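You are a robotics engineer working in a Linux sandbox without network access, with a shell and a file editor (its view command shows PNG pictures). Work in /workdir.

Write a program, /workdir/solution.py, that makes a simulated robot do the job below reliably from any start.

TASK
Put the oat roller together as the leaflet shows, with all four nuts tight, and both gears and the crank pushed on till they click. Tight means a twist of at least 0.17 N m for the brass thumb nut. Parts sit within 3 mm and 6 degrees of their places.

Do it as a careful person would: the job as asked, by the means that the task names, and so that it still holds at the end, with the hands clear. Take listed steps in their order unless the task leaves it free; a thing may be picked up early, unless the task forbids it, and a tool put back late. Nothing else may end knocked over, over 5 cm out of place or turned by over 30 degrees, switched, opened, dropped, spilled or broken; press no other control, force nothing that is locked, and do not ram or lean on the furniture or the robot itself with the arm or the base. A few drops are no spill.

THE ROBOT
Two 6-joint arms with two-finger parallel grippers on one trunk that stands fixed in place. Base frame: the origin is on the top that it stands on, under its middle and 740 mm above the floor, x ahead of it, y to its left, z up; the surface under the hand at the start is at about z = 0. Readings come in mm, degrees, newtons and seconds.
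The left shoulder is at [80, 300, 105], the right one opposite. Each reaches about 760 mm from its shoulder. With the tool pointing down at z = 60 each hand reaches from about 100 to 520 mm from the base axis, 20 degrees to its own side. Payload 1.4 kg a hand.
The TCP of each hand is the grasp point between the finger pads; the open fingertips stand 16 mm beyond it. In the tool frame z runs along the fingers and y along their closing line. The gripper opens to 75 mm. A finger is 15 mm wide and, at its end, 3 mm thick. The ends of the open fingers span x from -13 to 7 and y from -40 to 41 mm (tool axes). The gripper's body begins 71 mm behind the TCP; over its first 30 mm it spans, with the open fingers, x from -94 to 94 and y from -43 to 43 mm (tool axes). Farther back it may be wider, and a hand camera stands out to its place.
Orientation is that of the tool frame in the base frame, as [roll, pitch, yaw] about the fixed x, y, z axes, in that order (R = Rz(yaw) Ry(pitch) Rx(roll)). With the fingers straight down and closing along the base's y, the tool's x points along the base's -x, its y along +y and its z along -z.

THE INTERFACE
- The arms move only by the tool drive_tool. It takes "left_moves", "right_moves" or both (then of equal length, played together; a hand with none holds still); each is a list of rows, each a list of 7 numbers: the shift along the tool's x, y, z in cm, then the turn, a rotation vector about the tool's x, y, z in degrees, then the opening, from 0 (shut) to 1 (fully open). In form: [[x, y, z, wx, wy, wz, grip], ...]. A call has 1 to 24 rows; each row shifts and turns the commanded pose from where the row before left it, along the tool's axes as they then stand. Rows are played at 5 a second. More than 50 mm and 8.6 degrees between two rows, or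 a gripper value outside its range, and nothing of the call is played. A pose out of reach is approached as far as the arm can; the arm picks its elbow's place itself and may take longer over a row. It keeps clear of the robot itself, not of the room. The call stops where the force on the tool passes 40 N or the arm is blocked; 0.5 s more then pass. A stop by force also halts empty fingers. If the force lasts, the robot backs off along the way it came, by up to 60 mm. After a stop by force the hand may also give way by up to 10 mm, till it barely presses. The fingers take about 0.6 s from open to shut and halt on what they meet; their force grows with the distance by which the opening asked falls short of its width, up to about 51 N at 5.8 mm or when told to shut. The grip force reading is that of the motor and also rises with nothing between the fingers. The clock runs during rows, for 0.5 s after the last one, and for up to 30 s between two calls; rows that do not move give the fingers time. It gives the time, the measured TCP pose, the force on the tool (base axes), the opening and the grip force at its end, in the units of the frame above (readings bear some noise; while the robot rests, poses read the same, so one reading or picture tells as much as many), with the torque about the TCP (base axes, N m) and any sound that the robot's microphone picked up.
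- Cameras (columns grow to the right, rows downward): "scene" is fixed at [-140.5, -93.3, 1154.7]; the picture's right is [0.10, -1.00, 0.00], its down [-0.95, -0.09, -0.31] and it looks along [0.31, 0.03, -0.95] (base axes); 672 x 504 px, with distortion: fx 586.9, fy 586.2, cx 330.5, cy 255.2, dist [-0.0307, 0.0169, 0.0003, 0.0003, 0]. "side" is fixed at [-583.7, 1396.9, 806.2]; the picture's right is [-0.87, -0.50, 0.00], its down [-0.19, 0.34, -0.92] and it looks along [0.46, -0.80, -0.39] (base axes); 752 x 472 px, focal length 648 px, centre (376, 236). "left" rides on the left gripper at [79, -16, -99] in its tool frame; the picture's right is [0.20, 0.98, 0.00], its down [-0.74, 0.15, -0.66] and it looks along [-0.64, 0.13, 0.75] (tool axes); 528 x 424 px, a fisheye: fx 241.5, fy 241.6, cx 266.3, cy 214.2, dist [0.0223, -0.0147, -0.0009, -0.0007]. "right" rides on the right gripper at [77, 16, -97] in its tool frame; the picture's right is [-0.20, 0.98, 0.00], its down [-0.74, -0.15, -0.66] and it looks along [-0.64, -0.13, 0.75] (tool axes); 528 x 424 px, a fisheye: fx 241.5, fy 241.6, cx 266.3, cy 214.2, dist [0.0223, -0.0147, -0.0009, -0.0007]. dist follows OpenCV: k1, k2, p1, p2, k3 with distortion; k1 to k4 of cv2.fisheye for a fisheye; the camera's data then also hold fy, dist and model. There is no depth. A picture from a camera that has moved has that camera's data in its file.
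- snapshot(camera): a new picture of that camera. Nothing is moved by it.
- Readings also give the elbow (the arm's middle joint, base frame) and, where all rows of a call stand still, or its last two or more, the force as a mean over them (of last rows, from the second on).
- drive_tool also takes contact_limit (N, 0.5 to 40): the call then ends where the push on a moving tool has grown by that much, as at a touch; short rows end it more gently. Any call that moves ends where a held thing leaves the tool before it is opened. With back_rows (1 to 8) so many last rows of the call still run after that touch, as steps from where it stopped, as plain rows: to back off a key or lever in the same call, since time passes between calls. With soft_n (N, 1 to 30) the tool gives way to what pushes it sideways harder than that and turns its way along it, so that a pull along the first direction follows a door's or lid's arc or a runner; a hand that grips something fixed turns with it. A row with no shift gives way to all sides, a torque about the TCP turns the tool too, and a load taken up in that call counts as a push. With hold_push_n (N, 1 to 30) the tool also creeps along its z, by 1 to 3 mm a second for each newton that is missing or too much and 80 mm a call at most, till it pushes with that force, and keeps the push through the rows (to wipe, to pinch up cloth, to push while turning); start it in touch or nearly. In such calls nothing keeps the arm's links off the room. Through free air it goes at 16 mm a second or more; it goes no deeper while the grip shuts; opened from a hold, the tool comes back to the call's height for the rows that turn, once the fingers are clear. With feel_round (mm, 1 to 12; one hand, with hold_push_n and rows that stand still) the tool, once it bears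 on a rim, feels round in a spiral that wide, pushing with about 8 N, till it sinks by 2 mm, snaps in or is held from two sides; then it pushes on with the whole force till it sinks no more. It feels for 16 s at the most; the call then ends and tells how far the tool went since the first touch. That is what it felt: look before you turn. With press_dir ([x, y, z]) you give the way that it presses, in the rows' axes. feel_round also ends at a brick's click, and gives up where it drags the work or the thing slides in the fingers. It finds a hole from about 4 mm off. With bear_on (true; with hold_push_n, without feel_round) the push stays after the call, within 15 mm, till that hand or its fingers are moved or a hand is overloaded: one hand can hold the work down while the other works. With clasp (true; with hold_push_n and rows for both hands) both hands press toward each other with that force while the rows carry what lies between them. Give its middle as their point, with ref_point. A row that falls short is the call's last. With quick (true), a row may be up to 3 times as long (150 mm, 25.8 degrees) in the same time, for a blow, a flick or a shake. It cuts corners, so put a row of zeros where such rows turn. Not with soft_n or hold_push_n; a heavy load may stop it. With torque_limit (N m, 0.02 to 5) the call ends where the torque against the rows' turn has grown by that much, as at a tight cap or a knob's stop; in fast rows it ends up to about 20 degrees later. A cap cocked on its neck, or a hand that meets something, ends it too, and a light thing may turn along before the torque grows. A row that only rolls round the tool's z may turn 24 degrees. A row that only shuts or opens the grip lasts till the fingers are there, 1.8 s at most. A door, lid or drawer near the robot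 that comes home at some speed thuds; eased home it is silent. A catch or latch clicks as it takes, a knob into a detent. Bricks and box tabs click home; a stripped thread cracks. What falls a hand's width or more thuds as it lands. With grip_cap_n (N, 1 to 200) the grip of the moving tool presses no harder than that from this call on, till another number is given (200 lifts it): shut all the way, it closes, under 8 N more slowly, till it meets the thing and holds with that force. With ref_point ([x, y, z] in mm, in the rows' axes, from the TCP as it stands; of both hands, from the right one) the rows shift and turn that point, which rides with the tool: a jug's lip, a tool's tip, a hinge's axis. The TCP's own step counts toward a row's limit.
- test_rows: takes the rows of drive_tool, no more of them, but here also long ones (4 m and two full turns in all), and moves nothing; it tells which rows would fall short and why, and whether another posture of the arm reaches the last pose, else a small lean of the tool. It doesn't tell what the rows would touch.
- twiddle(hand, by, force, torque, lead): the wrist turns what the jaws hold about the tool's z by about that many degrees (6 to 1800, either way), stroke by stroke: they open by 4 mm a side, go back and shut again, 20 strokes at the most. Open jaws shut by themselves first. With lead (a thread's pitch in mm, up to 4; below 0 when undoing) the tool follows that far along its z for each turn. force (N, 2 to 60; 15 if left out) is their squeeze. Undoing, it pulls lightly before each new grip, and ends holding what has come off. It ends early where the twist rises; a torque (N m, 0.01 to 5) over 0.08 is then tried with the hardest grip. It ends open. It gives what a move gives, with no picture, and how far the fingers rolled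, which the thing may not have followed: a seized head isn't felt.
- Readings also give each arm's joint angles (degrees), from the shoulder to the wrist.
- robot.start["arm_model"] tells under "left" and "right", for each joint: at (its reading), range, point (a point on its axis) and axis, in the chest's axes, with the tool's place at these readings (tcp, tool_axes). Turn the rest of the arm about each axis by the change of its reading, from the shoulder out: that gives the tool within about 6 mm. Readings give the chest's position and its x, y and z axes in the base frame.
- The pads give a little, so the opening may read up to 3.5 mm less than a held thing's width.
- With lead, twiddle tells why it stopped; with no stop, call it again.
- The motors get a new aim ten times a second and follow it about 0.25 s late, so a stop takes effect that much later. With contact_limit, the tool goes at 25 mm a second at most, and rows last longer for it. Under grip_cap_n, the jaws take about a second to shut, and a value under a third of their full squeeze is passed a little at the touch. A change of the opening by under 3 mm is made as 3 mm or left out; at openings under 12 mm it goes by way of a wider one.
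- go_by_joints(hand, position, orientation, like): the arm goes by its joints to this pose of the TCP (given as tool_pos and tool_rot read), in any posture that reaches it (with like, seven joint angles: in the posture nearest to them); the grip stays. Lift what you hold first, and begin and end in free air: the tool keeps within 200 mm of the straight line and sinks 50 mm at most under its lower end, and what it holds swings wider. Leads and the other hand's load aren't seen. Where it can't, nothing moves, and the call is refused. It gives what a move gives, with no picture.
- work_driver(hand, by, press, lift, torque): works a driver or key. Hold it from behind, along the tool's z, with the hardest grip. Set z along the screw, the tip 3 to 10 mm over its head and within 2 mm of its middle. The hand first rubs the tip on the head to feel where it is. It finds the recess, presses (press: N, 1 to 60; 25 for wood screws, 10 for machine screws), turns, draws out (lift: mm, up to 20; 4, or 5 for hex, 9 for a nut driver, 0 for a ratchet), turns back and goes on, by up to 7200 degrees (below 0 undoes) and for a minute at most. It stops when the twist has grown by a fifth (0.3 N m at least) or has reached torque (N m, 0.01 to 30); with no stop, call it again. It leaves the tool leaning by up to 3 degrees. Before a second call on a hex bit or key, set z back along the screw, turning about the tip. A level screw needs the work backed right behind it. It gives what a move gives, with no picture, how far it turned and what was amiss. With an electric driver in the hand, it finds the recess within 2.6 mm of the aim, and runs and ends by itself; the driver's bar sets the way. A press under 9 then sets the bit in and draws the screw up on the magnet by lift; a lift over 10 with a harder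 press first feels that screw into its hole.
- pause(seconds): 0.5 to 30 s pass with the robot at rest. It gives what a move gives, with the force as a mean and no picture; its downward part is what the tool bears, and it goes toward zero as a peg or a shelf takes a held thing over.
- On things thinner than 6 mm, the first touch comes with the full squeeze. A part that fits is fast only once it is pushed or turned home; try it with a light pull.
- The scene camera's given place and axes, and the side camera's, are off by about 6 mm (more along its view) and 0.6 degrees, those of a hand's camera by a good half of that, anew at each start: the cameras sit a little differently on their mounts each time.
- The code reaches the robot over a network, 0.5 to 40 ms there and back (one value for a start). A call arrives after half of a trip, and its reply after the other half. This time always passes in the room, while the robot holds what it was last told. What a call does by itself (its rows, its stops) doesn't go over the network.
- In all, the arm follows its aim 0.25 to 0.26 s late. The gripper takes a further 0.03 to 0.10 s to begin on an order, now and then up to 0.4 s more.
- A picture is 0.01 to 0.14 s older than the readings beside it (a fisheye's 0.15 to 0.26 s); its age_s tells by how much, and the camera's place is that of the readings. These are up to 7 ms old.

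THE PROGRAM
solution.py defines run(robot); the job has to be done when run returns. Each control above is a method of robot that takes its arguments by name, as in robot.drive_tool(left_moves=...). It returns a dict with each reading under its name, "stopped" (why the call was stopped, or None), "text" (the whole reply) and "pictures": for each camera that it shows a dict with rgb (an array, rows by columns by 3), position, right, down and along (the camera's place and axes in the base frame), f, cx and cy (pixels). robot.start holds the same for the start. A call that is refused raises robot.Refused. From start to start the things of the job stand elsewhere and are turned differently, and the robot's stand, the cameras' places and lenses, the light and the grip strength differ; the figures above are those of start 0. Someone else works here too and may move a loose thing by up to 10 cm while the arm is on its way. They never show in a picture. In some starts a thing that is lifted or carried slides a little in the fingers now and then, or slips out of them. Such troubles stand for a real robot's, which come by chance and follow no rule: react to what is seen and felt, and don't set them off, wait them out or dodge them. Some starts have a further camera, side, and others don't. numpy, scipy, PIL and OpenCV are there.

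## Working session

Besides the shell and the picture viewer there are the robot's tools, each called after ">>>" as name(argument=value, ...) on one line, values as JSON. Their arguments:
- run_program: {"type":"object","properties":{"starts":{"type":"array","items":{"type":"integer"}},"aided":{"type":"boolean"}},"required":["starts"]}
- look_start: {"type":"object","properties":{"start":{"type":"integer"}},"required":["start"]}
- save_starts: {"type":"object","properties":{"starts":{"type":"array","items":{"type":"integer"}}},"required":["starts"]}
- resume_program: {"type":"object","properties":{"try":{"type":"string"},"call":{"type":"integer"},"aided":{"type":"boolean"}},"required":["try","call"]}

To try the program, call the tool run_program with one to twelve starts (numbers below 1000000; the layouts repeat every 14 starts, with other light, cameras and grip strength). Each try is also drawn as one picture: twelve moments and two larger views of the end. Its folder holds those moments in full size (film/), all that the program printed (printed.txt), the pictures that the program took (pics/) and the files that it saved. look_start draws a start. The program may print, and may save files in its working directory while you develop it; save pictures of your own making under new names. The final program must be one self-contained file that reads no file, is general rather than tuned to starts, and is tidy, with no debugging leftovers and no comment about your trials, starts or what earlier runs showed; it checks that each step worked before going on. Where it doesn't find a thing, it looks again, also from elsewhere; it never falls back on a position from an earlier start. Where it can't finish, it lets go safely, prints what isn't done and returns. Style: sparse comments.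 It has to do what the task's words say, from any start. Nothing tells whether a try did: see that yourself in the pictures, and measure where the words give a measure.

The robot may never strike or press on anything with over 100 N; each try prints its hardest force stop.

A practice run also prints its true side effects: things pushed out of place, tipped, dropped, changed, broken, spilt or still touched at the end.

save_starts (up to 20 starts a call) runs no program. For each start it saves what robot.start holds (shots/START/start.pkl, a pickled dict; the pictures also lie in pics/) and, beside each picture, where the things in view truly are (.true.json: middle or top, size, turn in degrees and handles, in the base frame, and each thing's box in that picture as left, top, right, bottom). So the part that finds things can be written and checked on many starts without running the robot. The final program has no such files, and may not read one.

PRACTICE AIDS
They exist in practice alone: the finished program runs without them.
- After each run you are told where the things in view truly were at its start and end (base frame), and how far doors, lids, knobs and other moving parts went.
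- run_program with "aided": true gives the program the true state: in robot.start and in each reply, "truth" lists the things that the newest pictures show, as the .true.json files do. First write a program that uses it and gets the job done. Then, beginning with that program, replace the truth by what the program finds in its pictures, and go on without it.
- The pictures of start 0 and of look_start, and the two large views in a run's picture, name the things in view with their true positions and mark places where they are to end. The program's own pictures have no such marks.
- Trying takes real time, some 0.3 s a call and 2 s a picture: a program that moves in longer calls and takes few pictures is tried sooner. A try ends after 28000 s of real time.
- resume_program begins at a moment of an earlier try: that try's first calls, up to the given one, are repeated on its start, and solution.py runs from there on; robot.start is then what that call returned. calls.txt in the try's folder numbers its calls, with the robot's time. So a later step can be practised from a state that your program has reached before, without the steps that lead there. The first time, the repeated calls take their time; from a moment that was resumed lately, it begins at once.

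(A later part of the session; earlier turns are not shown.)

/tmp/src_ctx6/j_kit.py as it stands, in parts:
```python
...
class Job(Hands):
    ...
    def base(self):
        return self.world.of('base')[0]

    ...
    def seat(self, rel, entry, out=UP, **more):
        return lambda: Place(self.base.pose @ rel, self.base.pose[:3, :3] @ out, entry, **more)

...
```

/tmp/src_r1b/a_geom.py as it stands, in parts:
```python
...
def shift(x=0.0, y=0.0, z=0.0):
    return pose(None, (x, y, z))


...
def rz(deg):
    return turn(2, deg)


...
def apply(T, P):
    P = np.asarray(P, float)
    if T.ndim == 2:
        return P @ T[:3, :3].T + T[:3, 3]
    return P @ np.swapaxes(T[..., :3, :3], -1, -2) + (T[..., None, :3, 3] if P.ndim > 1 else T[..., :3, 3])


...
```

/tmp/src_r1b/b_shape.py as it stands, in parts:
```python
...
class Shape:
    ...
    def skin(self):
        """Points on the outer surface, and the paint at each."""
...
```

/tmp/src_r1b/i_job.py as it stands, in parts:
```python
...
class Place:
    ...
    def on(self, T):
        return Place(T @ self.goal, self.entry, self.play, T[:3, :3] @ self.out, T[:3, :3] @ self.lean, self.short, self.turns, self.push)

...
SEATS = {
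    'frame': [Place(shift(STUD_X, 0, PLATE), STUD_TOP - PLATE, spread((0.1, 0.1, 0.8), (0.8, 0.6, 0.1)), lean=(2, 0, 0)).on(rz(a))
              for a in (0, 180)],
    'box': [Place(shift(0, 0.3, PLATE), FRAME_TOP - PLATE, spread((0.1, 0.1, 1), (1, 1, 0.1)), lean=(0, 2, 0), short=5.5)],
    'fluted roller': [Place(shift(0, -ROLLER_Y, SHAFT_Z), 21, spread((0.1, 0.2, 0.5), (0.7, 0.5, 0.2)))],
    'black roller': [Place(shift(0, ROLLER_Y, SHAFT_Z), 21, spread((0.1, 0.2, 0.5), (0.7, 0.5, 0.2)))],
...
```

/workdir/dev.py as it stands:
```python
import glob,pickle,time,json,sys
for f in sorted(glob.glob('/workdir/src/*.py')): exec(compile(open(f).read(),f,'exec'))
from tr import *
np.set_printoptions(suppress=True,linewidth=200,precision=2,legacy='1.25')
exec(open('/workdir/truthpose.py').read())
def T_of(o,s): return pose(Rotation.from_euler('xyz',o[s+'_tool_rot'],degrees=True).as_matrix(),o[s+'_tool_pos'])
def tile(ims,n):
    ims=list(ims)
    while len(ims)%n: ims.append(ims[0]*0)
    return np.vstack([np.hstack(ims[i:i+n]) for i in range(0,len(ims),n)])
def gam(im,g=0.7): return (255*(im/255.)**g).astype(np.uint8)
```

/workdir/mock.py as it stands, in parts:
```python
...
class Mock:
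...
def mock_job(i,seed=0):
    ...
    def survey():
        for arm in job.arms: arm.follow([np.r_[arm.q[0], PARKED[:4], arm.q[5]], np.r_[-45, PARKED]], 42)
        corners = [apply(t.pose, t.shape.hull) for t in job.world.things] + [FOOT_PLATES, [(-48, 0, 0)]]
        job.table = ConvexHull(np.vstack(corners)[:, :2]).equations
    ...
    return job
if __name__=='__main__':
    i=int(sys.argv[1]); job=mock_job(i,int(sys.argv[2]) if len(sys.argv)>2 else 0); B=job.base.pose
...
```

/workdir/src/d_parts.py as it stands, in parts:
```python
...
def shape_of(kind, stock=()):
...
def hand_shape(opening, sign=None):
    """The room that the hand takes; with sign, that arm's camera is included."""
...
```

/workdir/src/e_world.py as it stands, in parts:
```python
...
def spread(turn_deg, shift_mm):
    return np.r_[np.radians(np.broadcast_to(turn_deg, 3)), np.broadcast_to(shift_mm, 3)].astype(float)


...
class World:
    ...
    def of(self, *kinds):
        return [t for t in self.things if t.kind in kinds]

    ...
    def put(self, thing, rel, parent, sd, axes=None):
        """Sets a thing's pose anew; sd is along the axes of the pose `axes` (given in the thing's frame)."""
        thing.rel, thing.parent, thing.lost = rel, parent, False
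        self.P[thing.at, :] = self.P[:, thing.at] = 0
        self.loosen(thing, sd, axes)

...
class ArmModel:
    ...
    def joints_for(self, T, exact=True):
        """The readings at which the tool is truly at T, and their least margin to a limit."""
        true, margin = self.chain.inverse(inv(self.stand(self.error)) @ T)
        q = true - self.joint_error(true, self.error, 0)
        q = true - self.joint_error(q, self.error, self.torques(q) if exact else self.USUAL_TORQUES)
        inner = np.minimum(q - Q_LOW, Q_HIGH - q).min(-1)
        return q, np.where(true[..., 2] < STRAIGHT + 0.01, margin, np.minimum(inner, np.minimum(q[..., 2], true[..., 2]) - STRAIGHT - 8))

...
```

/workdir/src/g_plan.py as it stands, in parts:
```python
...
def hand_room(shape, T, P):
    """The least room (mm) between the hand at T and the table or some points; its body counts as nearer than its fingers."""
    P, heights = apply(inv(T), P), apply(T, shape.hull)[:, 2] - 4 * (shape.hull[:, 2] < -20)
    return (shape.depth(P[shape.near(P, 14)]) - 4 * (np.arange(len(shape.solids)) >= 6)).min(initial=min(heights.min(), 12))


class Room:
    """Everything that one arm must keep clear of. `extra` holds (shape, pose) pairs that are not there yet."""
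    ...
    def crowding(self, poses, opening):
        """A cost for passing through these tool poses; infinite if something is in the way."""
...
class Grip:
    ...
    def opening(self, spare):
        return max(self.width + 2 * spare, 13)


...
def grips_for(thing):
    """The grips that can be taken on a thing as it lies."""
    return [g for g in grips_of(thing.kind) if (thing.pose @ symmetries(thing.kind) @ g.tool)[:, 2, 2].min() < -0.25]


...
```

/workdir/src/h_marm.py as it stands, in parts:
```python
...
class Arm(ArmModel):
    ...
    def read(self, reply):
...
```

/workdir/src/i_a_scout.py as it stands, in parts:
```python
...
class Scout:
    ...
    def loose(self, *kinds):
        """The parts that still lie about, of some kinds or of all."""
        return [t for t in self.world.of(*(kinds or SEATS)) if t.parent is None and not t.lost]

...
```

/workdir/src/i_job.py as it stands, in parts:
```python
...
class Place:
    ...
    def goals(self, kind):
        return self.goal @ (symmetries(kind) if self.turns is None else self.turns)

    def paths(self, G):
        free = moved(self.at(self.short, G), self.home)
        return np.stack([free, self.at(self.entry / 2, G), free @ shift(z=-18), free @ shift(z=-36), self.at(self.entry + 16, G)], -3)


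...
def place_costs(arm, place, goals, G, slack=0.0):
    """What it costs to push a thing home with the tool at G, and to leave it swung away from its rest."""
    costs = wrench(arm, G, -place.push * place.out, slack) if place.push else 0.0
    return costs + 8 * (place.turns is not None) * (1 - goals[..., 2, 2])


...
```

```bash
cd /workdir; cat src/j_move.py; cat src/d_parts.py
```

```text
# ---------------------------------------------------------------- rearranging things on the table

def floor_map(points, discs=()):
    """A function that tells how far places on the table are from some points, from discs (x, y, r) and from the trunk."""
    corner, free = np.array(EVERYWHERE[0]), np.ones((525, 350), np.uint8)
    cells = np.clip((points[:, :2] - corner) / 4 + 0.5, 0, (349, 524)).astype(int)
    free[cells[:, 1], cells[:, 0]] = 0
    for x, y, r in [(0, 0, 50), (-60, 0, 50), *discs]:
        cv2.circle(free, (round((x - corner[0]) / 4), round((y - corner[1]) / 4)), round(r / 4), 0, -1)
    distance = 4 * cv2.distanceTransform(free, cv2.DIST_L2, 5)
    return lambda P: lookup(distance, (P[..., :2] - corner) / 4)


def beyond(value, low, high):
    return np.maximum(np.maximum(low - value, value - high), 0)


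def reach_of(arm, P):
    return np.linalg.norm(P[..., :2] - arm.chain.foot[:2], axis=-1)


def finger_spots(thing, outward):
    """Where a fingertip may draw a thing in: hooked over its far top edge, or pressed on its top."""
    P = apply(thing.pose, thing.shape.skin[0])
    centre = P.mean(0)
    P = P[np.abs((P - centre) @ np.cross(UP, outward)) < 5]
    along, top = (P - centre) @ outward, P[:, 2].max()
    spots = [(along[P[:, 2] > top - 2.5].max() + 6, top - 1.6)]
    spots += [(s, P[np.abs(along - s) < 3, 2].max()) for s in (0, -8, -24, -40) if np.any(np.abs(along - s) < 3)]
    return [np.r_[(centre + s * outward)[:2], z] for s, z in spots]


class Mover(Hands):
    def pick_ways(self, thing, skip=()):
        return by_cost(way for arm in self.arms
                       for way in pick_choices(Room(arm, skip, alone=True), thing.kind, thing.pose, grips_of(thing.kind)).some(8))

    def place_ways(self, thing, places, skip=()):
        rooms = [Room(arm, (thing, *skip), alone=True) for arm in self.arms]
        return by_cost(way for room, place in product(rooms, places)
                       for way in place_choices(room, thing.kind, place, grips_for(thing)).some(max(3, 8 // len(places))))

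    def carry_ways(self, things, places, skip=(), extra=()):
        """Ways to take one of some like things straight to one of the places."""
        kind, ways = things[0].kind, []
        for arm in self.arms:
            room = Room(arm, skip, alone=True)
            ends = [place_choices(Room(arm, skip, extra, True), kind, place, grips_of(kind)) for place in places]
            for thing in things:
                first = pick_choices(room, kind, thing.pose, grips_of(kind))
                for k, second in enumerate(ends):
                    for way in cheapest(first, second):
                        way.thing, way.place = thing, k
                        ways.append(way)
        return by_cost(ways)

    def stops(self, thing, lying, zone):
        """Clear places for a thing, within the part of the table that things stood on, and what each costs."""
        space = floor_map(Room(self.arms[0], (thing,), alone=True).points, [*self.reserved, *zone])
        spots = np.array(list(product(range(-20, 660, 24), range(-720, 721, 24), [0])), float)
        spots = spots[((spots[:, :2] @ self.table[:, :2].T + self.table[:, 2]).max(1) < -0.5 * thing.shape.radius) & (space(spots) > 20)]
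        spins = rz(np.arange(0, 1 if thing.kind in ROUND else 360 / len(symmetries(thing.kind)), 20.0))
        lying = moved(lying, -apply(lying, thing.shape.middle) * [1, 1, 0])
        stops = (moved(np.tile(np.eye(4), (len(spots), 1, 1)), spots)[:, None] @ spins @ lying).reshape(-1, 4, 4)
        room = (space(apply(stops, thing.shape.balls[:, :3])) - thing.shape.balls[:, 3]).min(1)
        stops, room = stops[room > 10], room[room > 10]
        awkward = [np.minimum(beyond(reach_of(arm, stops[:, :3, 3]), 230, 500) / 100, 1.5) for arm in self.arms]
        by_trunk = beyond(np.linalg.norm(stops[:, :2, 3] + (30, 0), axis=1), 200, np.inf) / 50
        return stops, 25 / np.minimum(room, 60) + np.min(awkward, 0) + 0.4 * np.max(awkward, 0) + by_trunk

    def best_stop(self, thing, lying, givers, takers=(), zone=()):
        """A place where one of the giving ways can leave a thing for one of the taking ways: (giver, pose), or None."""
        kind, legs = thing.kind, [leg for leg in (givers, takers) if leg]
        stops, cost = self.stops(thing, lying, zone)
        poses = stops[:, None] @ symmetries(kind)[::3 if kind in ROUND else 1]

        def bound(way):
            G = poses @ way.grip.tool
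            level = slant(G.reshape(-1, 1, 4, 4)).reshape(G.shape[:2])
            return (level + np.maximum(strain(way.arm, G), strain(way.arm, G @ shift(z=-42)))).min(1)

        def exact(leg, way, T):
            if leg is givers:
                return place_choices(rooms[way.arm], kind, Place(T), [way.grip]).exact(0)[0]
            return pick_choices(Room(way.arm, (thing,), [(thing.shape, T)], True), kind, T, [way.grip]).exact(0)[0]

        rooms = {arm: Room(arm, (thing,), alone=True) for arm in self.arms}
        tables, best = [np.array([way.cost + bound(way) for way in leg]) for leg in legs] if len(stops) else [], (np.inf, None)
        for tries in range(200 if tables else 0):
            total = cost + sum(table.min(0) for table in tables)
            s = total.argmin()
            if total[s] + 0.3 + tries / 20 >= best[0]:
                break
            near, found = np.linalg.norm(stops[:, :2, 3] - stops[s, :2, 3], axis=1) < 40, cost[s]
            chosen = [table[:, s].argmin() for table in tables]
            for leg, table, i in zip(legs, tables, chosen):
                true = leg[i].cost + exact(leg, leg[i], stops[s])
                table[i, near] += np.clip(true - table[i, s], 0, 1.5)
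                found += true
            cost[s] += 1
            if found < best[0]:
                best = found, (givers[chosen[0]], stops[s])
        return best[1]

    def relay(self, thing, givers, takers=(), zone=()):
        found = self.best_stop(thing, thing.pose if thing.pose[2, 3] < 30 else thing.stood, givers, takers, zone)
        log('RELAY', thing.kind, np.round(thing.middle), len(givers), len(takers), found and np.round(found[1][:2, 3]))  #D
        if found:
            self.pick(thing, found[0])
            self.set_down(found[0].arm, found[1])
        return bool(found)

    def put_aside(self, thing, zone=(), busy=()):
        if not self.relay(thing, self.lay_hold(thing, busy), (), zone):
            raise Trouble('there is no room for the %s' % thing.kind)

    def make_way(self, plan, busy):
        """Puts aside the loose thing that is most in the way of a plan; False if the plan fails even without them all."""
        others = [t for t in self.loose() if t not in busy and t.kind not in ROLLERS]
        ways = plan(others) if others and len(busy) < 4 else []
        if not ways:
            return False
        zone = ways[0].zone

        def distance(thing):
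            balls = placed(thing.pose, thing.shape.balls)
            return (cdist(balls[:, :3], zone[:, :3]) - balls[:, 3:] - zone[:, 3]).min()

        blocker = min(others, key=distance)
        log('MAKE WAY', blocker.kind, distance(blocker), [t.kind for t in busy])  #D
        self.put_aside(blocker, zone[zone[:, 2] - zone[:, 3] < 2 * blocker.middle[2] + 10][:, [0, 1, 3]], busy)
        return True

    def lay_hold(self, thing, busy=()):
        """Ways to pick a thing up, once others are out of the way and it has been drawn within reach."""
        busy, failed = (*busy, thing), 0
        for _ in range(12):
            ways = self.pick_ways(thing)
            if ways:
                return ways
            if not self.make_way(lambda skip: self.pick_ways(thing, skip), busy):
                ways = self.draw_ways(thing)
                if ways:
                    failed += not self.draw(thing, ways[failed // 2 % len(ways)], min(5 + 2.5 * failed, 10))
                elif not self.make_way(lambda skip: self.draw_ways(thing, skip), busy):
                    break
        raise Trouble('the %s cannot be reached' % thing.kind)

    def draw_ways(self, thing, skip=()):
        """For each spot of a far thing, the best way to draw it nearer with a fingertip."""
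        arm = min(self.arms, key=lambda a: reach_of(a, thing.middle))
        room, balls = Room(arm, (thing, *skip), alone=True), placed(thing.pose, thing.shape.balls)
        space, radial = floor_map(room.points), unit((thing.middle - arm.chain.foot) * [1, 1, 0])
        skin, wanted = apply(thing.pose, thing.shape.skin[0][::3]), np.clip(reach_of(arm, thing.middle) - 615, 35, 70)
        found = {}
        for angle, length in product((0, 15, -15, 30, -30, 45, -45), (wanted, 30) if reach_of(arm, thing.middle) > 560 else ()):
            outward = apply(rz(angle), radial)
            steps = np.outer(np.linspace(0, -length, 5), outward)
            gaps = space(skin + steps[:, None]).min(1)
            if gaps[1:].min() < min(gaps[0], 8):
                continue
            for k, spot in enumerate(finger_spots(thing, outward)):
                own = k / 2 + (angle / 30) ** 2 + (wanted - length) / 25 + 10 / min(gaps[-1] + 3, 30)
                if k in found and found[k].cost < own + 1:
                    continue
                G = touches(spot, UP, radial, (-12, 0, 12), range(34, 76, 3), 13)
                G = G[apply(G, hand_shape(13, arm.chain.sign).hull)[..., 2].min(-1) > 3]
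                paths = np.stack([moved(G, 2.5 * UP), moved(G, 16 * UP), moved(G, 2.5 * UP + steps[-1])], 1)
                for way in Choices(room, [Grip(np.eye(4), spot, 0, own)], paths[None], (0,)).some(1) if len(G) else []:
                    way.step, way.swept = steps[-1], np.vstack([balls + [*step, 0] for step in steps])
                    found[k] = min(way, found.get(k, way), key=lambda w: w.cost)
        return by_cost(found.values())

    def draw(self, thing, way, force):
        """Draws a thing along the table with a fingertip; True if it followed."""
        arm, G = way.arm, moved(way.path[0], -2.5 * UP)
        point, start, offset = apply(inv(G), way.grip.centre), thing.middle, moved(G, -thing.middle)
        log('DRAW', thing.kind, np.round(thing.middle), round(reach_of(arm, thing.middle)), np.round(G[:3, :3].T, 2).tolist(), way.grip.centre - start, way.step, round(way.cost, 1), force)  #D
        self.go(arm, arm.joints_for(moved(G, 28 * UP + 40 * unit(way.step)))[0], 13)
        self.world.loosen(thing, spread((0, 0, thing.kind not in ROUND), (1, 1, 0)), flat_axes(thing))
        self.sight(arm, thing)
        arm.line(moved(offset, thing.middle + 16 * UP + 12 * unit(way.step)))
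        self.sight(arm, thing)
        G, start, push = moved(offset, thing.middle), thing.middle, (point, -force * UP)
        arm.line(moved(G, 5 * UP), 5)
        log('over', apply(arm.pose, point) - apply(G, point), arm.force, arm.q, arm.stopped)  #D
        arm.line(G, 3, trust=0, push=push)
        log('pressed', apply(arm.pose, point) - apply(G, point), arm.force, arm.stopped)  #D
        arm.line(moved(G, way.step), 8, trust=0, push=push)
        log('drawn', apply(arm.pose, point) - apply(G, point), arm.force, arm.stopped)  #D
        arm.line(moved(G, way.step + 25 * UP), 8, trust=0)
        view, T = View(arm.picture()), thing.pose
        for share in (0.9, 0.5, 0):
            self.world.put_on_table(thing, moved(T, share * way.step), 8, 10)
            arm.look(view)
            if (thing.match or 0) > 0.45:
                log('after', thing.middle - start, thing.match)  #D
                return np.linalg.norm(thing.middle - start) > 12
        self.refind(thing)
        return np.linalg.norm(thing.middle - start) > 12


# ---------------------------------------------------------------- the kit
# Kit frame: origin under the middle of the base, x along the rollers toward the gears, y toward the back stop.

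PLATE, FRAME_TOP, BAR_TOP, STUD_TOP, SHAFT_Z = 20.0, 102.0, 112.0, 124.0, 96.5
STUD_X, STUD_Y, ROLLER_Y = 39.0, 42.0, 16.0
STUDS = [(a * STUD_X, b * STUD_Y) for a in (-1, 1) for b in (-1, 1)]
CRADLE_SEATS = ((-30, 25.5), (30, 25.5))


def add_walls(s, lo, hi, wall, paint):
    def ring(x, y, z):
        return [(-x, -y, z), (x, -y, z), (x, y, z), (-x, y, z)]
    loops = [(ring(x, y, z), ring(x - wall, y - wall, z)) for x, y, z in (lo, hi)]
    for k in range(4):
        s.loft(*[[out[k - 1], out[k], inner[k], inner[k - 1]] for out, inner in loops], paint)


def add_roller(s, kind, at=(0, 0)):
    fluted = kind == 'fluted roller'
    s.rod(0, -30, 30, 15.5, 'steel' if fluted else 'dark', at).rod(0, -46, -30, 4.9, 'steel', at)
    s.rod(0, 30, 72 if fluted else 48, 4.9, 'steel', at)
    if not fluted:
        s.rod(0, 48, 58.5, 4, 'steel', at)


@lru_cache(None)
def shape_of(kind, stock=()):
    s = Shape(1.5 if kind in ('nut', 'white gear', 'brass gear') else 2.5)
    if kind == 'base':
        s.box((-85, 85), (-72, 72), (4, 18.8), 'dark').box((-26, 26), (59.5, 66), (18.8, 30), 'dark')
        for at in STUDS:
            s.rod(2, 18.8, STUD_TOP, 2.9, 'steel', at)
    elif kind == 'frame':
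        s.box((-7.9, 7.9), (-54, 54), (0, 71.5), 'green').box((7.9, 22), (-54, 54), (0, 6), 'green')
        s.prism(0, -7.9, 7.9, [(-10.5, 71.5), (10.5, 71.5), (10.5, 80), (8.5, 82), (-8.5, 82), (-10.5, 80)], 'green')
        s.loft(*[[(x, -46, 6), (x, 46, 6), (x, 3, 58), (x, -3, 58)] for x in (7.9, 10.6)], 'green', False)
        for a in (-1, 1):
            s.prism(0, -7.9, 7.9, [(a * 21.5, 71.5), (a * 54, 71.5), (a * 54, 82), (a * 23.5, 82), (a * 21.5, 80)], 'green')
            s.hole(2, 82, 3.9, (0, a * STUD_Y))
    elif kind == 'bar':
        s.box((-8, 8), (-54, 54), (0, 9.8), 'steel').rod(2, 9.8, 21, 2.3, 'steel')
        s.hole(2, 9.8, 3.8, (0, -STUD_Y)).hole(2, 9.8, 3.8, (0, STUD_Y))
    elif kind == 'nut':
        s.rod(2, 4, 15, 11.75, 'brass').hole(2, 15, 3.1)
    elif kind == 'white gear':
        s.rod(2, 0, 12, 17.6, 'white').hole(2, 12, 3.8).hole(2, 0, 3.8)
    elif kind == 'brass gear':
        s.rod(2, 0, 12, 14.2, 'brass').hole(2, 12, 5).hole(2, 0, 5)
    elif kind in ROLLERS:
        add_roller(s, kind)
    elif kind == 'crank':
        s.rod(0, 0, 17, 10.8, 'green').hole(0, 0, 5).box((11.2, 17), (-6.5, 6.5), (-55, 0), 'green')
        s.rod(0, 11.2, 17, 6.5, 'green', (0, -55)).rod(0, 21, 58, 11, 'wood', (0, -55), rims=(False, False))
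        s.rod(0, 58, 61, 11, 'wood', (0, -55), 8, rims=(False, True))
    elif kind == 'hopper':
        levels = [(30, 20.6, 0), (30, 20.6, 26), (54, 46, 66), (54, 46, 76)]
        for lo, hi in zip(levels, levels[1:]):
            add_walls(s, lo, hi, 3, 'white')
        for a in (-1, 1):
            s.box((a * 30, a * 47), (-20, 20), (0, 4.5), 'white').hole(2, 4.5, 3.6, (a * STUD_X, 0))
    elif kind == 'lid':
        s.box((-56, 56), (-48, 48), (6, 10.8), 'red').box((-49, 49), (-41, 41), (0, 6), 'red').rod(2, 15, 33, 12.5, 'red')
    elif kind == 'box':
        add_walls(s, (29, 58.4, 0), (29, 58.4, 40), 4.4, 'wood')
        s.box((-25, 25), (-55, 55), (0, 4), 'wood').rod(1, -77.5, -62.5, 9.4, 'red', (22, 0))
        s.rod(1, -62.5, -58.4, 5.5, 'red', (22, 0))
    elif kind == 'cradle':
        s.box((-50, 50), (-48, 48), (0, 4), 'wood')
        for x in ((-44, -34), (34, 44)):
            s.box(x, (-48, 48), (4, 20.5), 'wood')
            for y in ((-48, -37.4), (-22.6, 22.6), (37.4, 48)):
                s.box(x, y, (20.5, 29.5), 'wood')
        for roller, at in zip(stock, CRADLE_SEATS):
            add_roller(s, roller, at)
    elif kind == 'leaflet':
        s.step = 12
        s.prism(1, -213, 213, [(0, 0), (263, 152), (0, 152)], 'steel')
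    return s.done()


ROUND = ('nut', 'white gear', 'brass gear')
ROLLERS = ('fluted roller', 'black roller')
CLICKING = ('white gear', 'brass gear', 'crank')
COUNT = {'base': 1, 'leaflet': 1, 'lid': 1, 'hopper': 1, 'frame': 2, 'cradle': 1, 'fluted roller': 1, 'black roller': 1,
         'box': 1, 'crank': 1, 'bar': 2, 'white gear': 1, 'brass gear': 1, 'nut': 4}
WEIGHT = {'frame': 4.0, 'bar': 1.3, 'fluted roller': 3.5, 'black roller': 3.5, 'hopper': 0.8, 'lid': 0.8,
          'box': 0.6, 'crank': 0.6}


# ---------------------------------------------------------------- the hand (tool frame)

FINGER = [(15.4, 5.5, -5, 0, 3.1, 3.1), (0, 5.7, -18.4, 0, 5.4, 5), (-30.6, 6.5, -46, 2, 14.5, 4), (-60, 6.1, -80, 3.6, 28, 15)]
FINGER_BULK = [(16, 7, -7, 0, 3.2, 3.2), (0, 7, -21, 0, 5.8, 5.8), (-31, 7.5, -49, 0, 15, 12), (-71, 8, -94, 0, 32, 30)]


def camera_mount(sign):
    R = np.array([[-sign * 0.2029, -0.7385, -0.6430], [0.9792, -sign * 0.1531, -sign * 0.1331], [0, -0.6566, 0.7542]])
    u, _, vt = np.linalg.svd(R)
    return pose(u @ vt, (79.0, sign * 16.4, -99.5))


def add_fingers(s, sections, opening):
    for side in (-1, 1):
        loops = [[(x, side * (opening / 2 + y), z) for x, y in ((front, inner), (front, outer), (back, rear), (back, inner))]
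                 for z, front, back, inner, outer, rear in sections]
        for a, b in zip(loops, loops[1:]):
            s.loft(a, b, 'dark', False)
            s.marks += [s._along(p, q) for p, q in zip(a, b)]
        s.marks += [s._along(loops[0][k], loops[0][k - 1]) for k in range(4)]
    s.lines = s.marks[:1]


@lru_cache(64)
def finger_shape(opening):
    s = Shape(1.5)
    add_fingers(s, FINGER, opening)
    return s.done()


@lru_cache(256)
def hand_shape(opening, sign=None):
    """The room that the hand takes; with sign, that arm's camera is included."""
    s = Shape(12)
    add_fingers(s, FINGER_BULK, opening)
    half = max(45, opening / 2 + 32)
    s.box((-94, 8), (-half, half), (-84, -62), 'dark').box((-88, 0), (-48, 48), (-100, -84), 'dark')
    s.rod(2, -200, -100, 33, 'dark', (-44, 0))
    if sign:
        y = sign * 16.4
        s.box((60, 99), (y - 17, y + 17), (-120, -82), 'dark').box((-20, 70), sorted((-sign * 8, y + sign * 7)), (-124, -96), 'dark')
    return s.done()
```

```bash
cd /workdir; export OMP_NUM_THREADS=1 OPENBLAS_NUM_THREADS=1; cat > /tmp/w8.py <<'E'
exec(open('/workdir/mock.py').read().split("if __name__")[0])
job=mock_job(0,5); W=job.world; job.survey(); cr=W.of('crank')[0]
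def build(B,upto):
    job.base.rel=B
    for k in upto:
        for t,s in zip(W.of(k),SEATS[k]): W.put(t,s.goal,job.base,spread(1,1))
B=shift(257,-12)@rz(-42); build(B,list(SEATS)[:8]); gs=grips_for(cr)
place=SEATS['crank'][0]; before=list(SEATS)[:8]
kit = np.vstack([apply(seat.goal, shape_of(k).skin[0]) for k in before for seat in SEATS[k]] + [shape_of('base').skin[0]])
for a in job.arms:
  room=Room(a,job.loose()+W.of('cradle'),alone=True)
  for (i,g),(j,goal) in product(enumerate(gs),enumerate(place.goals('crank'))):
    G=goal@g.tool; path=place.paths(G); hand=hand_shape(round(g.opening(2)),a.chain.sign)
    hr=[hand_room(hand,T,kit) for T in path]
    if G[2,2]<0.1 and min(hr[:3])>1.6:
        s=a.joints_for(B@path,False)[1]
        print(a.side,i,g.centre,'cost %.1f'%g.cost,'swing',-45+7.5*j,np.round(hr,1),'margin',np.round(s),'pc',np.round(place_costs(a,place.on(B),B@goal,B@G),1),'crowd %.1f'%room.crowding(B@path,g.opening(2)),np.round(G[:3,2],2),np.round(G[:3,0],2))
E
python3 /tmp/w8.py
```

```text
left 16 [ 40.  -0. -55.] cost 2.0 swing 37.5 [ 4.8  4.8 11.1 12.   4.8] margin [ -96. -102. -111. -126. -123.] pc 2.0 crowd 0.4 [-0.82 -0.46 -0.35] [ 0.57 -0.65 -0.5 ]
left 16 [ 40.  -0. -55.] cost 2.0 swing 45.0 [ 9.6  9.6 12.  12.   9.6] margin [ -97. -103. -112. -127. -124.] pc 2.8 crowd 0.1 [-0.82 -0.41 -0.41] [ 0.57 -0.58 -0.58]
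left 17 [ 40.  -0. -55.] cost 1.7 swing 15.0 [ 4.4  4.4  7.6 10.8  4.4] margin [ -79.  -85.  -91. -105. -105.] pc 1.0 crowd inf [-0.73 -0.66 -0.18] [ 0.68 -0.71 -0.19]
left 17 [ 40.  -0. -55.] cost 1.7 swing 22.5 [ 6.9  6.9 11.6 12.   6.9] margin [ -77.  -83.  -90. -104. -104.] pc 1.3 crowd 0.4 [-0.73 -0.63 -0.26] [ 0.68 -0.68 -0.28]
left 17 [ 40.  -0. -55.] cost 1.7 swing 30.0 [10.8 10.8 12.  12.  10.8] margin [ -77.  -83.  -90. -104. -103.] pc 1.6 crowd 0.0 [-0.73 -0.59 -0.34] [ 0.68 -0.63 -0.37]
left 17 [ 40.  -0. -55.] cost 1.7 swing 37.5 [12. 12. 12. 12. 12.] margin [ -77.  -83.  -90. -104. -103.] pc 2.1 crowd 0.0 [-0.73 -0.54 -0.42] [ 0.68 -0.58 -0.45]
left 17 [ 40.  -0. -55.] cost 1.7 swing 45.0 [12. 12. 12. 12. 12.] margin [ -77.  -83.  -91. -105. -104.] pc 3.0 crowd 0.0 [-0.73 -0.48 -0.48] [ 0.68 -0.52 -0.52]
left 18 [ 40.  -0. -55.] cost 1.5 swing 15.0 [ 8.7  8.7 12.  12.   8.7] margin [-63. -67. -73. -85. -87.] pc 1.1 crowd inf [-0.64 -0.74 -0.2 ] [ 0.77 -0.62 -0.17]
left 18 [ 40.  -0. -55.] cost 1.5 swing 22.5 [11.6 12.  12.  12.  12. ] margin [-60. -66. -72. -84. -86.] pc 1.3 crowd 0.1 [-0.64 -0.71 -0.29] [ 0.77 -0.59 -0.25]
left 18 [ 40.  -0. -55.] cost 1.5 swing 30.0 [12. 12. 12. 12. 12.] margin [-59. -65. -71. -83. -85.] pc 1.7 crowd 0.0 [-0.64 -0.66 -0.38] [ 0.77 -0.56 -0.32]
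left 18 [ 40.  -0. -55.] cost 1.5 swing 37.5 [12. 12. 12. 12. 12.] margin [-59. -64. -71. -84. -84.] pc 2.2 crowd 0.0 [-0.64 -0.61 -0.47] [ 0.77 -0.51 -0.39]
left 18 [ 40.  -0. -55.] cost 1.5 swing 45.0 [12. 12. 12. 12. 12.] margin [-59. -65. -72. -85. -85.] pc 3.1 crowd 0.0 [-0.64 -0.54 -0.54] [ 0.77 -0.45 -0.45]
left 19 [ 40.  -0. -55.] cost 1.3 swing 15.0 [ 9.3 10.8 12.  12.  10.8] margin [-59. -59. -60. -61. -60.] pc 1.2 crowd inf [-0.5  -0.84 -0.22] [ 0.87 -0.48 -0.13]
left 19 [ 40.  -0. -55.] cost 1.3 swing 22.5 [11.2 12.  12.  12.  12. ] margin [-54. -54. -55. -56. -58.] pc 1.4 crowd 0.0 [-0.5  -0.8  -0.33] [ 0.87 -0.46 -0.19]
left 19 [ 40.  -0. -55.] cost 1.3 swing 30.0 [12. 12. 12. 12. 12.] margin [-50. -50. -51. -52. -56.] pc 1.6 crowd 0.0 [-0.5  -0.75 -0.43] [ 0.87 -0.43 -0.25]
left 19 [ 40.  -0. -55.] cost 1.3 swing 37.5 [12. 12. 12. 12. 12.] margin [-47. -46. -48. -52. -55.] pc 2.4 crowd 0.0 [-0.5  -0.69 -0.53] [ 0.87 -0.4  -0.3 ]
left 19 [ 40.  -0. -55.] cost 1.3 swing 45.0 [12. 12. 12. 12. 12.] margin [-44. -44. -46. -53. -55.] pc 3.3 crowd 0.0 [-0.5  -0.61 -0.61] [ 0.87 -0.35 -0.35]
left 20 [ 40.  -0. -55.] cost 1.1 swing 15.0 [ 5.6  8.9 12.  12.  11.9] margin [-32. -35. -39. -53. -48.] pc 1.1 crowd 1.2 [-0.26 -0.93 -0.25] [ 0.97 -0.25 -0.07]
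left 20 [ 40.  -0. -55.] cost 1.1 swing 22.5 [ 5.3  9.5 12.  12.  12. ] margin [-23. -25. -29. -38. -41.] pc 1.2 crowd 0.3 [-0.26 -0.89 -0.37] [ 0.97 -0.24 -0.1 ]
left 20 [ 40.  -0. -55.] cost 1.1 swing 30.0 [ 5.4 10.2 12.  12.  12. ] margin [-27. -27. -25. -31. -36.] pc 1.7 crowd 0.3 [-0.26 -0.84 -0.48] [ 0.97 -0.22 -0.13]
left 20 [ 40.  -0. -55.] cost 1.1 swing 37.5 [ 4.3  8.5 12.  12.  12. ] margin [-34. -35. -32. -30. -35.] pc 2.6 crowd 0.5 [-0.26 -0.77 -0.59] [ 0.97 -0.21 -0.16]
left 20 [ 40.  -0. -55.] cost 1.1 swing 45.0 [ 3.9  9.3 12.  12.  12. ] margin [-41. -41. -39. -37. -41.] pc 3.5 crowd 0.5 [-0.26 -0.68 -0.68] [ 0.97 -0.18 -0.18]
left 26 [ 40.  -0. -55.] cost 1.1 swing 30.0 [ 4.3  2.2  6.3 12.  -3.6] margin [25. 25. 24. 24. 25.] pc 1.8 crowd inf [ 0.26 -0.84 -0.48] [-0.97 -0.22 -0.13]
left 27 [ 40.  -0. -55.] cost 1.0 swing 7.5 [2.5 2.5 4.9 7.2 2.5] margin [-30. -30. -38. -43. -36.] pc 0.5 crowd inf [-0.   -0.99 -0.13] [-1.  0.  0.]
left 27 [ 40.  -0. -55.] cost 1.0 swing 15.0 [ 4.  12.  11.5 12.  12. ] margin [ -7. -13. -24. -29. -24.] pc 0.6 crowd inf [-0.   -0.97 -0.26] [-1.  0.  0.]
left 27 [ 40.  -0. -55.] cost 1.0 swing 22.5 [ 9.6 12.  12.  12.  12. ] margin [  1.  -2.  -9. -22. -20.] pc 1.1 crowd 0.1 [-0.   -0.92 -0.38] [-1.  0.  0.]
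left 27 [ 40.  -0. -55.] cost 1.0 swing 30.0 [11.8 12.  12.  12.  12. ] margin [  4.   1.  -4. -18. -18.] pc 1.8 crowd 0.0 [-0.   -0.87 -0.5 ] [-1.  0.  0.]
left 27 [ 40.  -0. -55.] cost 1.0 swing 37.5 [12. 12. 12. 12. 12.] margin [  4.   1.  -3. -17. -19.] pc 2.6 crowd 0.0 [-0.   -0.79 -0.61] [-1.  0.  0.]
left 27 [ 40.  -0. -55.] cost 1.0 swing 45.0 [12. 12. 12. 12. 12.] margin [  3.  -0.  -4. -16. -20.] pc 3.5 crowd 0.0 [-0.   -0.71 -0.71] [-1.  0.  0.]
left 28 [ 40.  -0. -55.] cost 1.1 swing 15.0 [ 7.4  7.4 11.9 12.   7.4] margin [-59. -65. -66. -73. -85.] pc 0.8 crowd inf [-0.26 -0.93 -0.25] [-0.97  0.25  0.07]
left 28 [ 40.  -0. -55.] cost 1.1 swing 22.5 [ 9.7 11.4 12.  12.  12. ] margin [-53. -58. -60. -68. -78.] pc 1.0 crowd 0.1 [-0.26 -0.89 -0.37] [-0.97  0.24  0.1 ]
left 28 [ 40.  -0. -55.] cost 1.1 swing 30.0 [12. 12. 12. 12. 12.] margin [-49. -54. -56. -64. -74.] pc 1.6 crowd 0.0 [-0.26 -0.84 -0.48] [-0.97  0.22  0.13]
left 28 [ 40.  -0. -55.] cost 1.1 swing 37.5 [12. 12. 12. 12. 12.] margin [-47. -52. -55. -63. -71.] pc 2.4 crowd 0.0 [-0.26 -0.77 -0.59] [-0.97  0.21  0.16]
left 28 [ 40.  -0. -55.] cost 1.1 swing 45.0 [12. 12. 12. 12. 12.] margin [-47. -52. -54. -63. -71.] pc 3.3 crowd 0.0 [-0.26 -0.68 -0.68] [-0.97  0.18  0.18]
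left 29 [ 40.  -0. -55.] cost 1.3 swing 22.5 [ 5.7  5.7 11.6 12.   5.7] margin [ -95. -101. -105. -115. -123.] pc 1.0 crowd inf [-0.5  -0.8  -0.33] [-0.87  0.46  0.19]
left 29 [ 40.  -0. -55.] cost 1.3 swing 30.0 [12. 12. 12. 12. 12.] margin [ -92.  -98. -102. -113. -119.] pc 1.4 crowd 0.0 [-0.5  -0.75 -0.43] [-0.87  0.43  0.25]
left 29 [ 40.  -0. -55.] cost 1.3 swing 37.5 [12. 12. 12. 12. 12.] margin [ -90.  -96. -100. -111. -117.] pc 2.2 crowd 0.0 [-0.5  -0.69 -0.53] [-0.87  0.4   0.3 ]
left 29 [ 40.  -0. -55.] cost 1.3 swing 45.0 [12. 12. 12. 12. 12.] margin [ -89.  -95.  -99. -111. -116.] pc 3.0 crowd 0.0 [-0.5  -0.61 -0.61] [-0.87  0.35  0.35]
left 30 [ 40.  -0. -55.] cost 1.7 swing 37.5 [ 3.3  3.3 11.  12.   3.3] margin [-124. -131. -138. -151. -153.] pc 1.9 crowd inf [-0.71 -0.56 -0.43] [-0.71  0.56  0.43]
left 30 [ 40.  -0. -55.] cost 1.7 swing 45.0 [10.3 10.3 12.  12.  10.3] margin [-123. -130. -137. -151. -152.] pc 2.7 crowd inf [-0.71 -0.5  -0.5 ] [-0.71  0.5   0.5 ]
right 16 [ 40.  -0. -55.] cost 2.0 swing 15.0 [ 4.8  4.8  7.4 10.1  4.8] margin [-67. -67. -67. -68. -67.] pc 0.9 crowd inf [-0.82 -0.55 -0.15] [ 0.57 -0.79 -0.21]
right 16 [ 40.  -0. -55.] cost 2.0 swing 22.5 [12. 12. 12. 12. 12.] margin [-64. -65. -65. -65. -65.] pc 1.2 crowd inf [-0.82 -0.53 -0.22] [ 0.57 -0.76 -0.31]
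right 16 [ 40.  -0. -55.] cost 2.0 swing 30.0 [12. 12. 12. 12. 12.] margin [-62. -62. -63. -63. -62.] pc 1.7 crowd 0.0 [-0.82 -0.5  -0.29] [ 0.57 -0.71 -0.41]
right 16 [ 40.  -0. -55.] cost 2.0 swing 37.5 [12. 12. 12. 12. 12.] margin [-59. -59. -60. -61. -60.] pc 2.3 crowd 0.0 [-0.82 -0.46 -0.35] [ 0.57 -0.65 -0.5 ]
right 16 [ 40.  -0. -55.] cost 2.0 swing 45.0 [12. 12. 12. 12. 12.] margin [-57. -57. -58. -59. -58.] pc 2.9 crowd 0.0 [-0.82 -0.41 -0.41] [ 0.57 -0.58 -0.58]
right 17 [ 40.  -0. -55.] cost 1.7 swing 15.0 [ 6.9  6.9 10.1 12.   6.9] margin [-66. -66. -67. -73. -67.] pc 1.1 crowd inf [-0.73 -0.66 -0.18] [ 0.68 -0.71 -0.19]
right 17 [ 40.  -0. -55.] cost 1.7 swing 22.5 [11.7 12.  12.  12.  12. ] margin [-63. -63. -64. -71. -64.] pc 1.4 crowd 0.3 [-0.73 -0.63 -0.26] [ 0.68 -0.68 -0.28]
right 17 [ 40.  -0. -55.] cost 1.7 swing 30.0 [12. 12. 12. 12. 12.] margin [-60. -60. -61. -68. -61.] pc 1.8 crowd 0.0 [-0.73 -0.59 -0.34] [ 0.68 -0.63 -0.37]
right 17 [ 40.  -0. -55.] cost 1.7 swing 37.5 [12. 12. 12. 12. 12.] margin [-57. -57. -58. -63. -58.] pc 2.4 crowd 0.0 [-0.73 -0.54 -0.42] [ 0.68 -0.58 -0.45]
right 17 [ 40.  -0. -55.] cost 1.7 swing 45.0 [12. 12. 12. 12. 12.] margin [-54. -55. -55. -57. -55.] pc 3.1 crowd 0.0 [-0.73 -0.48 -0.48] [ 0.68 -0.52 -0.52]
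right 18 [ 40.  -0. -55.] cost 1.5 swing 15.0 [ 8.7  8.7 12.  12.   8.7] margin [-66. -66. -66. -78. -66.] pc 1.2 crowd inf [-0.64 -0.74 -0.2 ] [ 0.77 -0.62 -0.17]
right 18 [ 40.  -0. -55.] cost 1.5 swing 22.5 [11.6 12.  12.  12.  12. ] margin [-62. -63. -63. -76. -63.] pc 1.5 crowd 0.0 [-0.64 -0.71 -0.29] [ 0.77 -0.59 -0.25]
right 18 [ 40.  -0. -55.] cost 1.5 swing 30.0 [12. 12. 12. 12. 12.] margin [-59. -59. -60. -72. -60.] pc 2.0 crowd 0.0 [-0.64 -0.66 -0.38] [ 0.77 -0.56 -0.32]
right 18 [ 40.  -0. -55.] cost 1.5 swing 37.5 [12. 12. 12. 12. 12.] margin [-56. -56. -57. -67. -56.] pc 2.5 crowd 0.0 [-0.64 -0.61 -0.47] [ 0.77 -0.51 -0.39]
right 18 [ 40.  -0. -55.] cost 1.5 swing 45.0 [12. 12. 12. 12. 12.] margin [-53. -53. -54. -59. -53.] pc 3.2 crowd 0.0 [-0.64 -0.54 -0.54] [ 0.77 -0.45 -0.45]
right 19 [ 40.  -0. -55.] cost 1.3 swing 15.0 [ 9.3 10.8 12.  12.  10.8] margin [-65. -65. -67. -82. -65.] pc 1.3 crowd inf [-0.5  -0.84 -0.22] [ 0.87 -0.48 -0.13]
right 19 [ 40.  -0. -55.] cost 1.3 swing 22.5 [11.2 12.  12.  12.  12. ] margin [-61. -62. -65. -80. -62.] pc 1.6 crowd 0.3 [-0.5  -0.8  -0.33] [ 0.87 -0.46 -0.19]
right 19 [ 40.  -0. -55.] cost 1.3 swing 30.0 [12. 12. 12. 12. 12.] margin [-58. -58. -61. -76. -58.] pc 2.1 crowd 0.2 [-0.5  -0.75 -0.43] [ 0.87 -0.43 -0.25]
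right 19 [ 40.  -0. -55.] cost 1.3 swing 37.5 [12. 12. 12. 12. 12.] margin [-54. -54. -55. -69. -55.] pc 2.7 crowd 0.0 [-0.5  -0.69 -0.53] [ 0.87 -0.4  -0.3 ]
right 19 [ 40.  -0. -55.] cost 1.3 swing 45.0 [12. 12. 12. 12. 12.] margin [-51. -51. -52. -61. -51.] pc 3.4 crowd 0.0 [-0.5  -0.61 -0.61] [ 0.87 -0.35 -0.35]
right 20 [ 40.  -0. -55.] cost 1.1 swing 15.0 [ 5.6  8.9 12.  12.  11.9] margin [-64. -64. -67. -83. -64.] pc 1.4 crowd inf [-0.26 -0.93 -0.25] [ 0.97 -0.25 -0.07]
right 20 [ 40.  -0. -55.] cost 1.1 swing 22.5 [ 5.3  9.5 12.  12.  12. ] margin [-60. -60. -65. -80. -60.] pc 1.7 crowd inf [-0.26 -0.89 -0.37] [ 0.97 -0.24 -0.1 ]
right 20 [ 40.  -0. -55.] cost 1.1 swing 30.0 [ 5.4 10.2 12.  12.  12. ] margin [-56. -56. -60. -75. -57.] pc 2.2 crowd inf [-0.26 -0.84 -0.48] [ 0.97 -0.22 -0.13]
right 20 [ 40.  -0. -55.] cost 1.1 swing 37.5 [ 4.3  8.5 12.  12.  12. ] margin [-53. -53. -54. -68. -53.] pc 2.8 crowd inf [-0.26 -0.77 -0.59] [ 0.97 -0.21 -0.16]
right 20 [ 40.  -0. -55.] cost 1.1 swing 45.0 [ 3.9  9.3 12.  12.  12. ] margin [-49. -49. -49. -59. -49.] pc 3.5 crowd 0.9 [-0.26 -0.68 -0.68] [ 0.97 -0.18 -0.18]
right 26 [ 40.  -0. -55.] cost 1.1 swing 22.5 [ 4.6  4.4 12.  12.   4.6] margin [-59. -59. -63. -77. -59.] pc 1.7 crowd inf [ 0.26 -0.89 -0.37] [-0.97 -0.24 -0.1 ]
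right 26 [ 40.  -0. -55.] cost 1.1 swing 30.0 [12.  12.  12.  12.   7.6] margin [-55. -55. -58. -72. -54.] pc 2.2 crowd inf [ 0.26 -0.84 -0.48] [-0.97 -0.22 -0.13]
right 26 [ 40.  -0. -55.] cost 1.1 swing 37.5 [12. 12. 12. 12.  8.] margin [-51. -50. -52. -65. -50.] pc 2.8 crowd inf [ 0.26 -0.77 -0.59] [-0.97 -0.21 -0.16]
right 26 [ 40.  -0. -55.] cost 1.1 swing 45.0 [ 9.6 12.  12.  12.   8.5] margin [-46. -46. -47. -55. -45.] pc 3.5 crowd 1.1 [ 0.26 -0.68 -0.68] [-0.97 -0.18 -0.18]
right 27 [ 40.  -0. -55.] cost 1.0 swing 7.5 [2.5 2.5 4.9 7.2 2.5] margin [-68. -68. -68. -84. -68.] pc 1.1 crowd inf [-0.   -0.99 -0.13] [-1.  0.  0.]
right 27 [ 40.  -0. -55.] cost 1.0 swing 15.0 [ 4.  12.  11.5 12.  12. ] margin [-63. -63. -68. -83. -63.] pc 1.3 crowd inf [-0.   -0.97 -0.26] [-1.  0.  0.]
right 27 [ 40.  -0. -55.] cost 1.0 swing 22.5 [ 9.6 12.  12.  12.  12. ] margin [-59. -59. -65. -80. -59.] pc 1.7 crowd inf [-0.   -0.92 -0.38] [-1.  0.  0.]
right 27 [ 40.  -0. -55.] cost 1.0 swing 30.0 [11.8 12.  12.  12.  12. ] margin [-55. -55. -61. -75. -55.] pc 2.1 crowd 0.8 [-0.   -0.87 -0.5 ] [-1.  0.  0.]
right 27 [ 40.  -0. -55.] cost 1.0 swing 37.5 [12. 12. 12. 12. 12.] margin [-51. -51. -54. -68. -50.] pc 2.7 crowd 0.1 [-0.   -0.79 -0.61] [-1.  0.  0.]
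right 27 [ 40.  -0. -55.] cost 1.0 swing 45.0 [12. 12. 12. 12. 12.] margin [-47. -46. -48. -59. -46.] pc 3.4 crowd 0.0 [-0.   -0.71 -0.71] [-1.  0.  0.]
right 28 [ 40.  -0. -55.] cost 1.1 swing 15.0 [ 7.4  7.4 11.9 12.   7.4] margin [-64. -64. -64. -78. -64.] pc 1.1 crowd inf [-0.26 -0.93 -0.25] [-0.97  0.25  0.07]
right 28 [ 40.  -0. -55.] cost 1.1 swing 22.5 [ 9.7 11.4 12.  12.  12. ] margin [-60. -60. -61. -76. -60.] pc 1.5 crowd 0.1 [-0.26 -0.89 -0.37] [-0.97  0.24  0.1 ]
right 28 [ 40.  -0. -55.] cost 1.1 swing 30.0 [12. 12. 12. 12. 12.] margin [-56. -56. -57. -71. -56.] pc 1.9 crowd 0.0 [-0.26 -0.84 -0.48] [-0.97  0.22  0.13]
right 28 [ 40.  -0. -55.] cost 1.1 swing 37.5 [12. 12. 12. 12. 12.] margin [-52. -52. -52. -65. -51.] pc 2.5 crowd 0.0 [-0.26 -0.77 -0.59] [-0.97  0.21  0.16]
right 28 [ 40.  -0. -55.] cost 1.1 swing 45.0 [12. 12. 12. 12. 12.] margin [-48. -48. -48. -57. -47.] pc 3.2 crowd 0.0 [-0.26 -0.68 -0.68] [-0.97  0.18  0.18]
right 29 [ 40.  -0. -55.] cost 1.3 swing 22.5 [ 5.7  5.7 11.6 12.   5.7] margin [-60. -61. -61. -64. -61.] pc 1.2 crowd inf [-0.5  -0.8  -0.33] [-0.87  0.46  0.19]
right 29 [ 40.  -0. -55.] cost 1.3 swing 30.0 [12. 12. 12. 12. 12.] margin [-57. -57. -57. -61. -57.] pc 1.6 crowd 0.0 [-0.5  -0.75 -0.43] [-0.87  0.43  0.25]
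right 29 [ 40.  -0. -55.] cost 1.3 swing 37.5 [12. 12. 12. 12. 12.] margin [-53. -53. -54. -56. -53.] pc 2.2 crowd 0.0 [-0.5  -0.69 -0.53] [-0.87  0.4   0.3 ]
right 29 [ 40.  -0. -55.] cost 1.3 swing 45.0 [12. 12. 12. 12. 12.] margin [-49. -49. -50. -51. -49.] pc 2.9 crowd 0.0 [-0.5  -0.61 -0.61] [-0.87  0.35  0.35]
right 30 [ 40.  -0. -55.] cost 1.7 swing 37.5 [ 3.3  3.3 11.  12.   3.3] margin [-55. -55. -56. -57. -55.] pc 1.9 crowd 0.6 [-0.71 -0.56 -0.43] [-0.71  0.56  0.43]
right 30 [ 40.  -0. -55.] cost 1.7 swing 45.0 [10.3 10.3 12.  12.  10.3] margin [-52. -52. -53. -54. -52.] pc 2.6 crowd 0.1 [-0.71 -0.5  -0.5 ] [-0.71  0.5   0.5 ]
```

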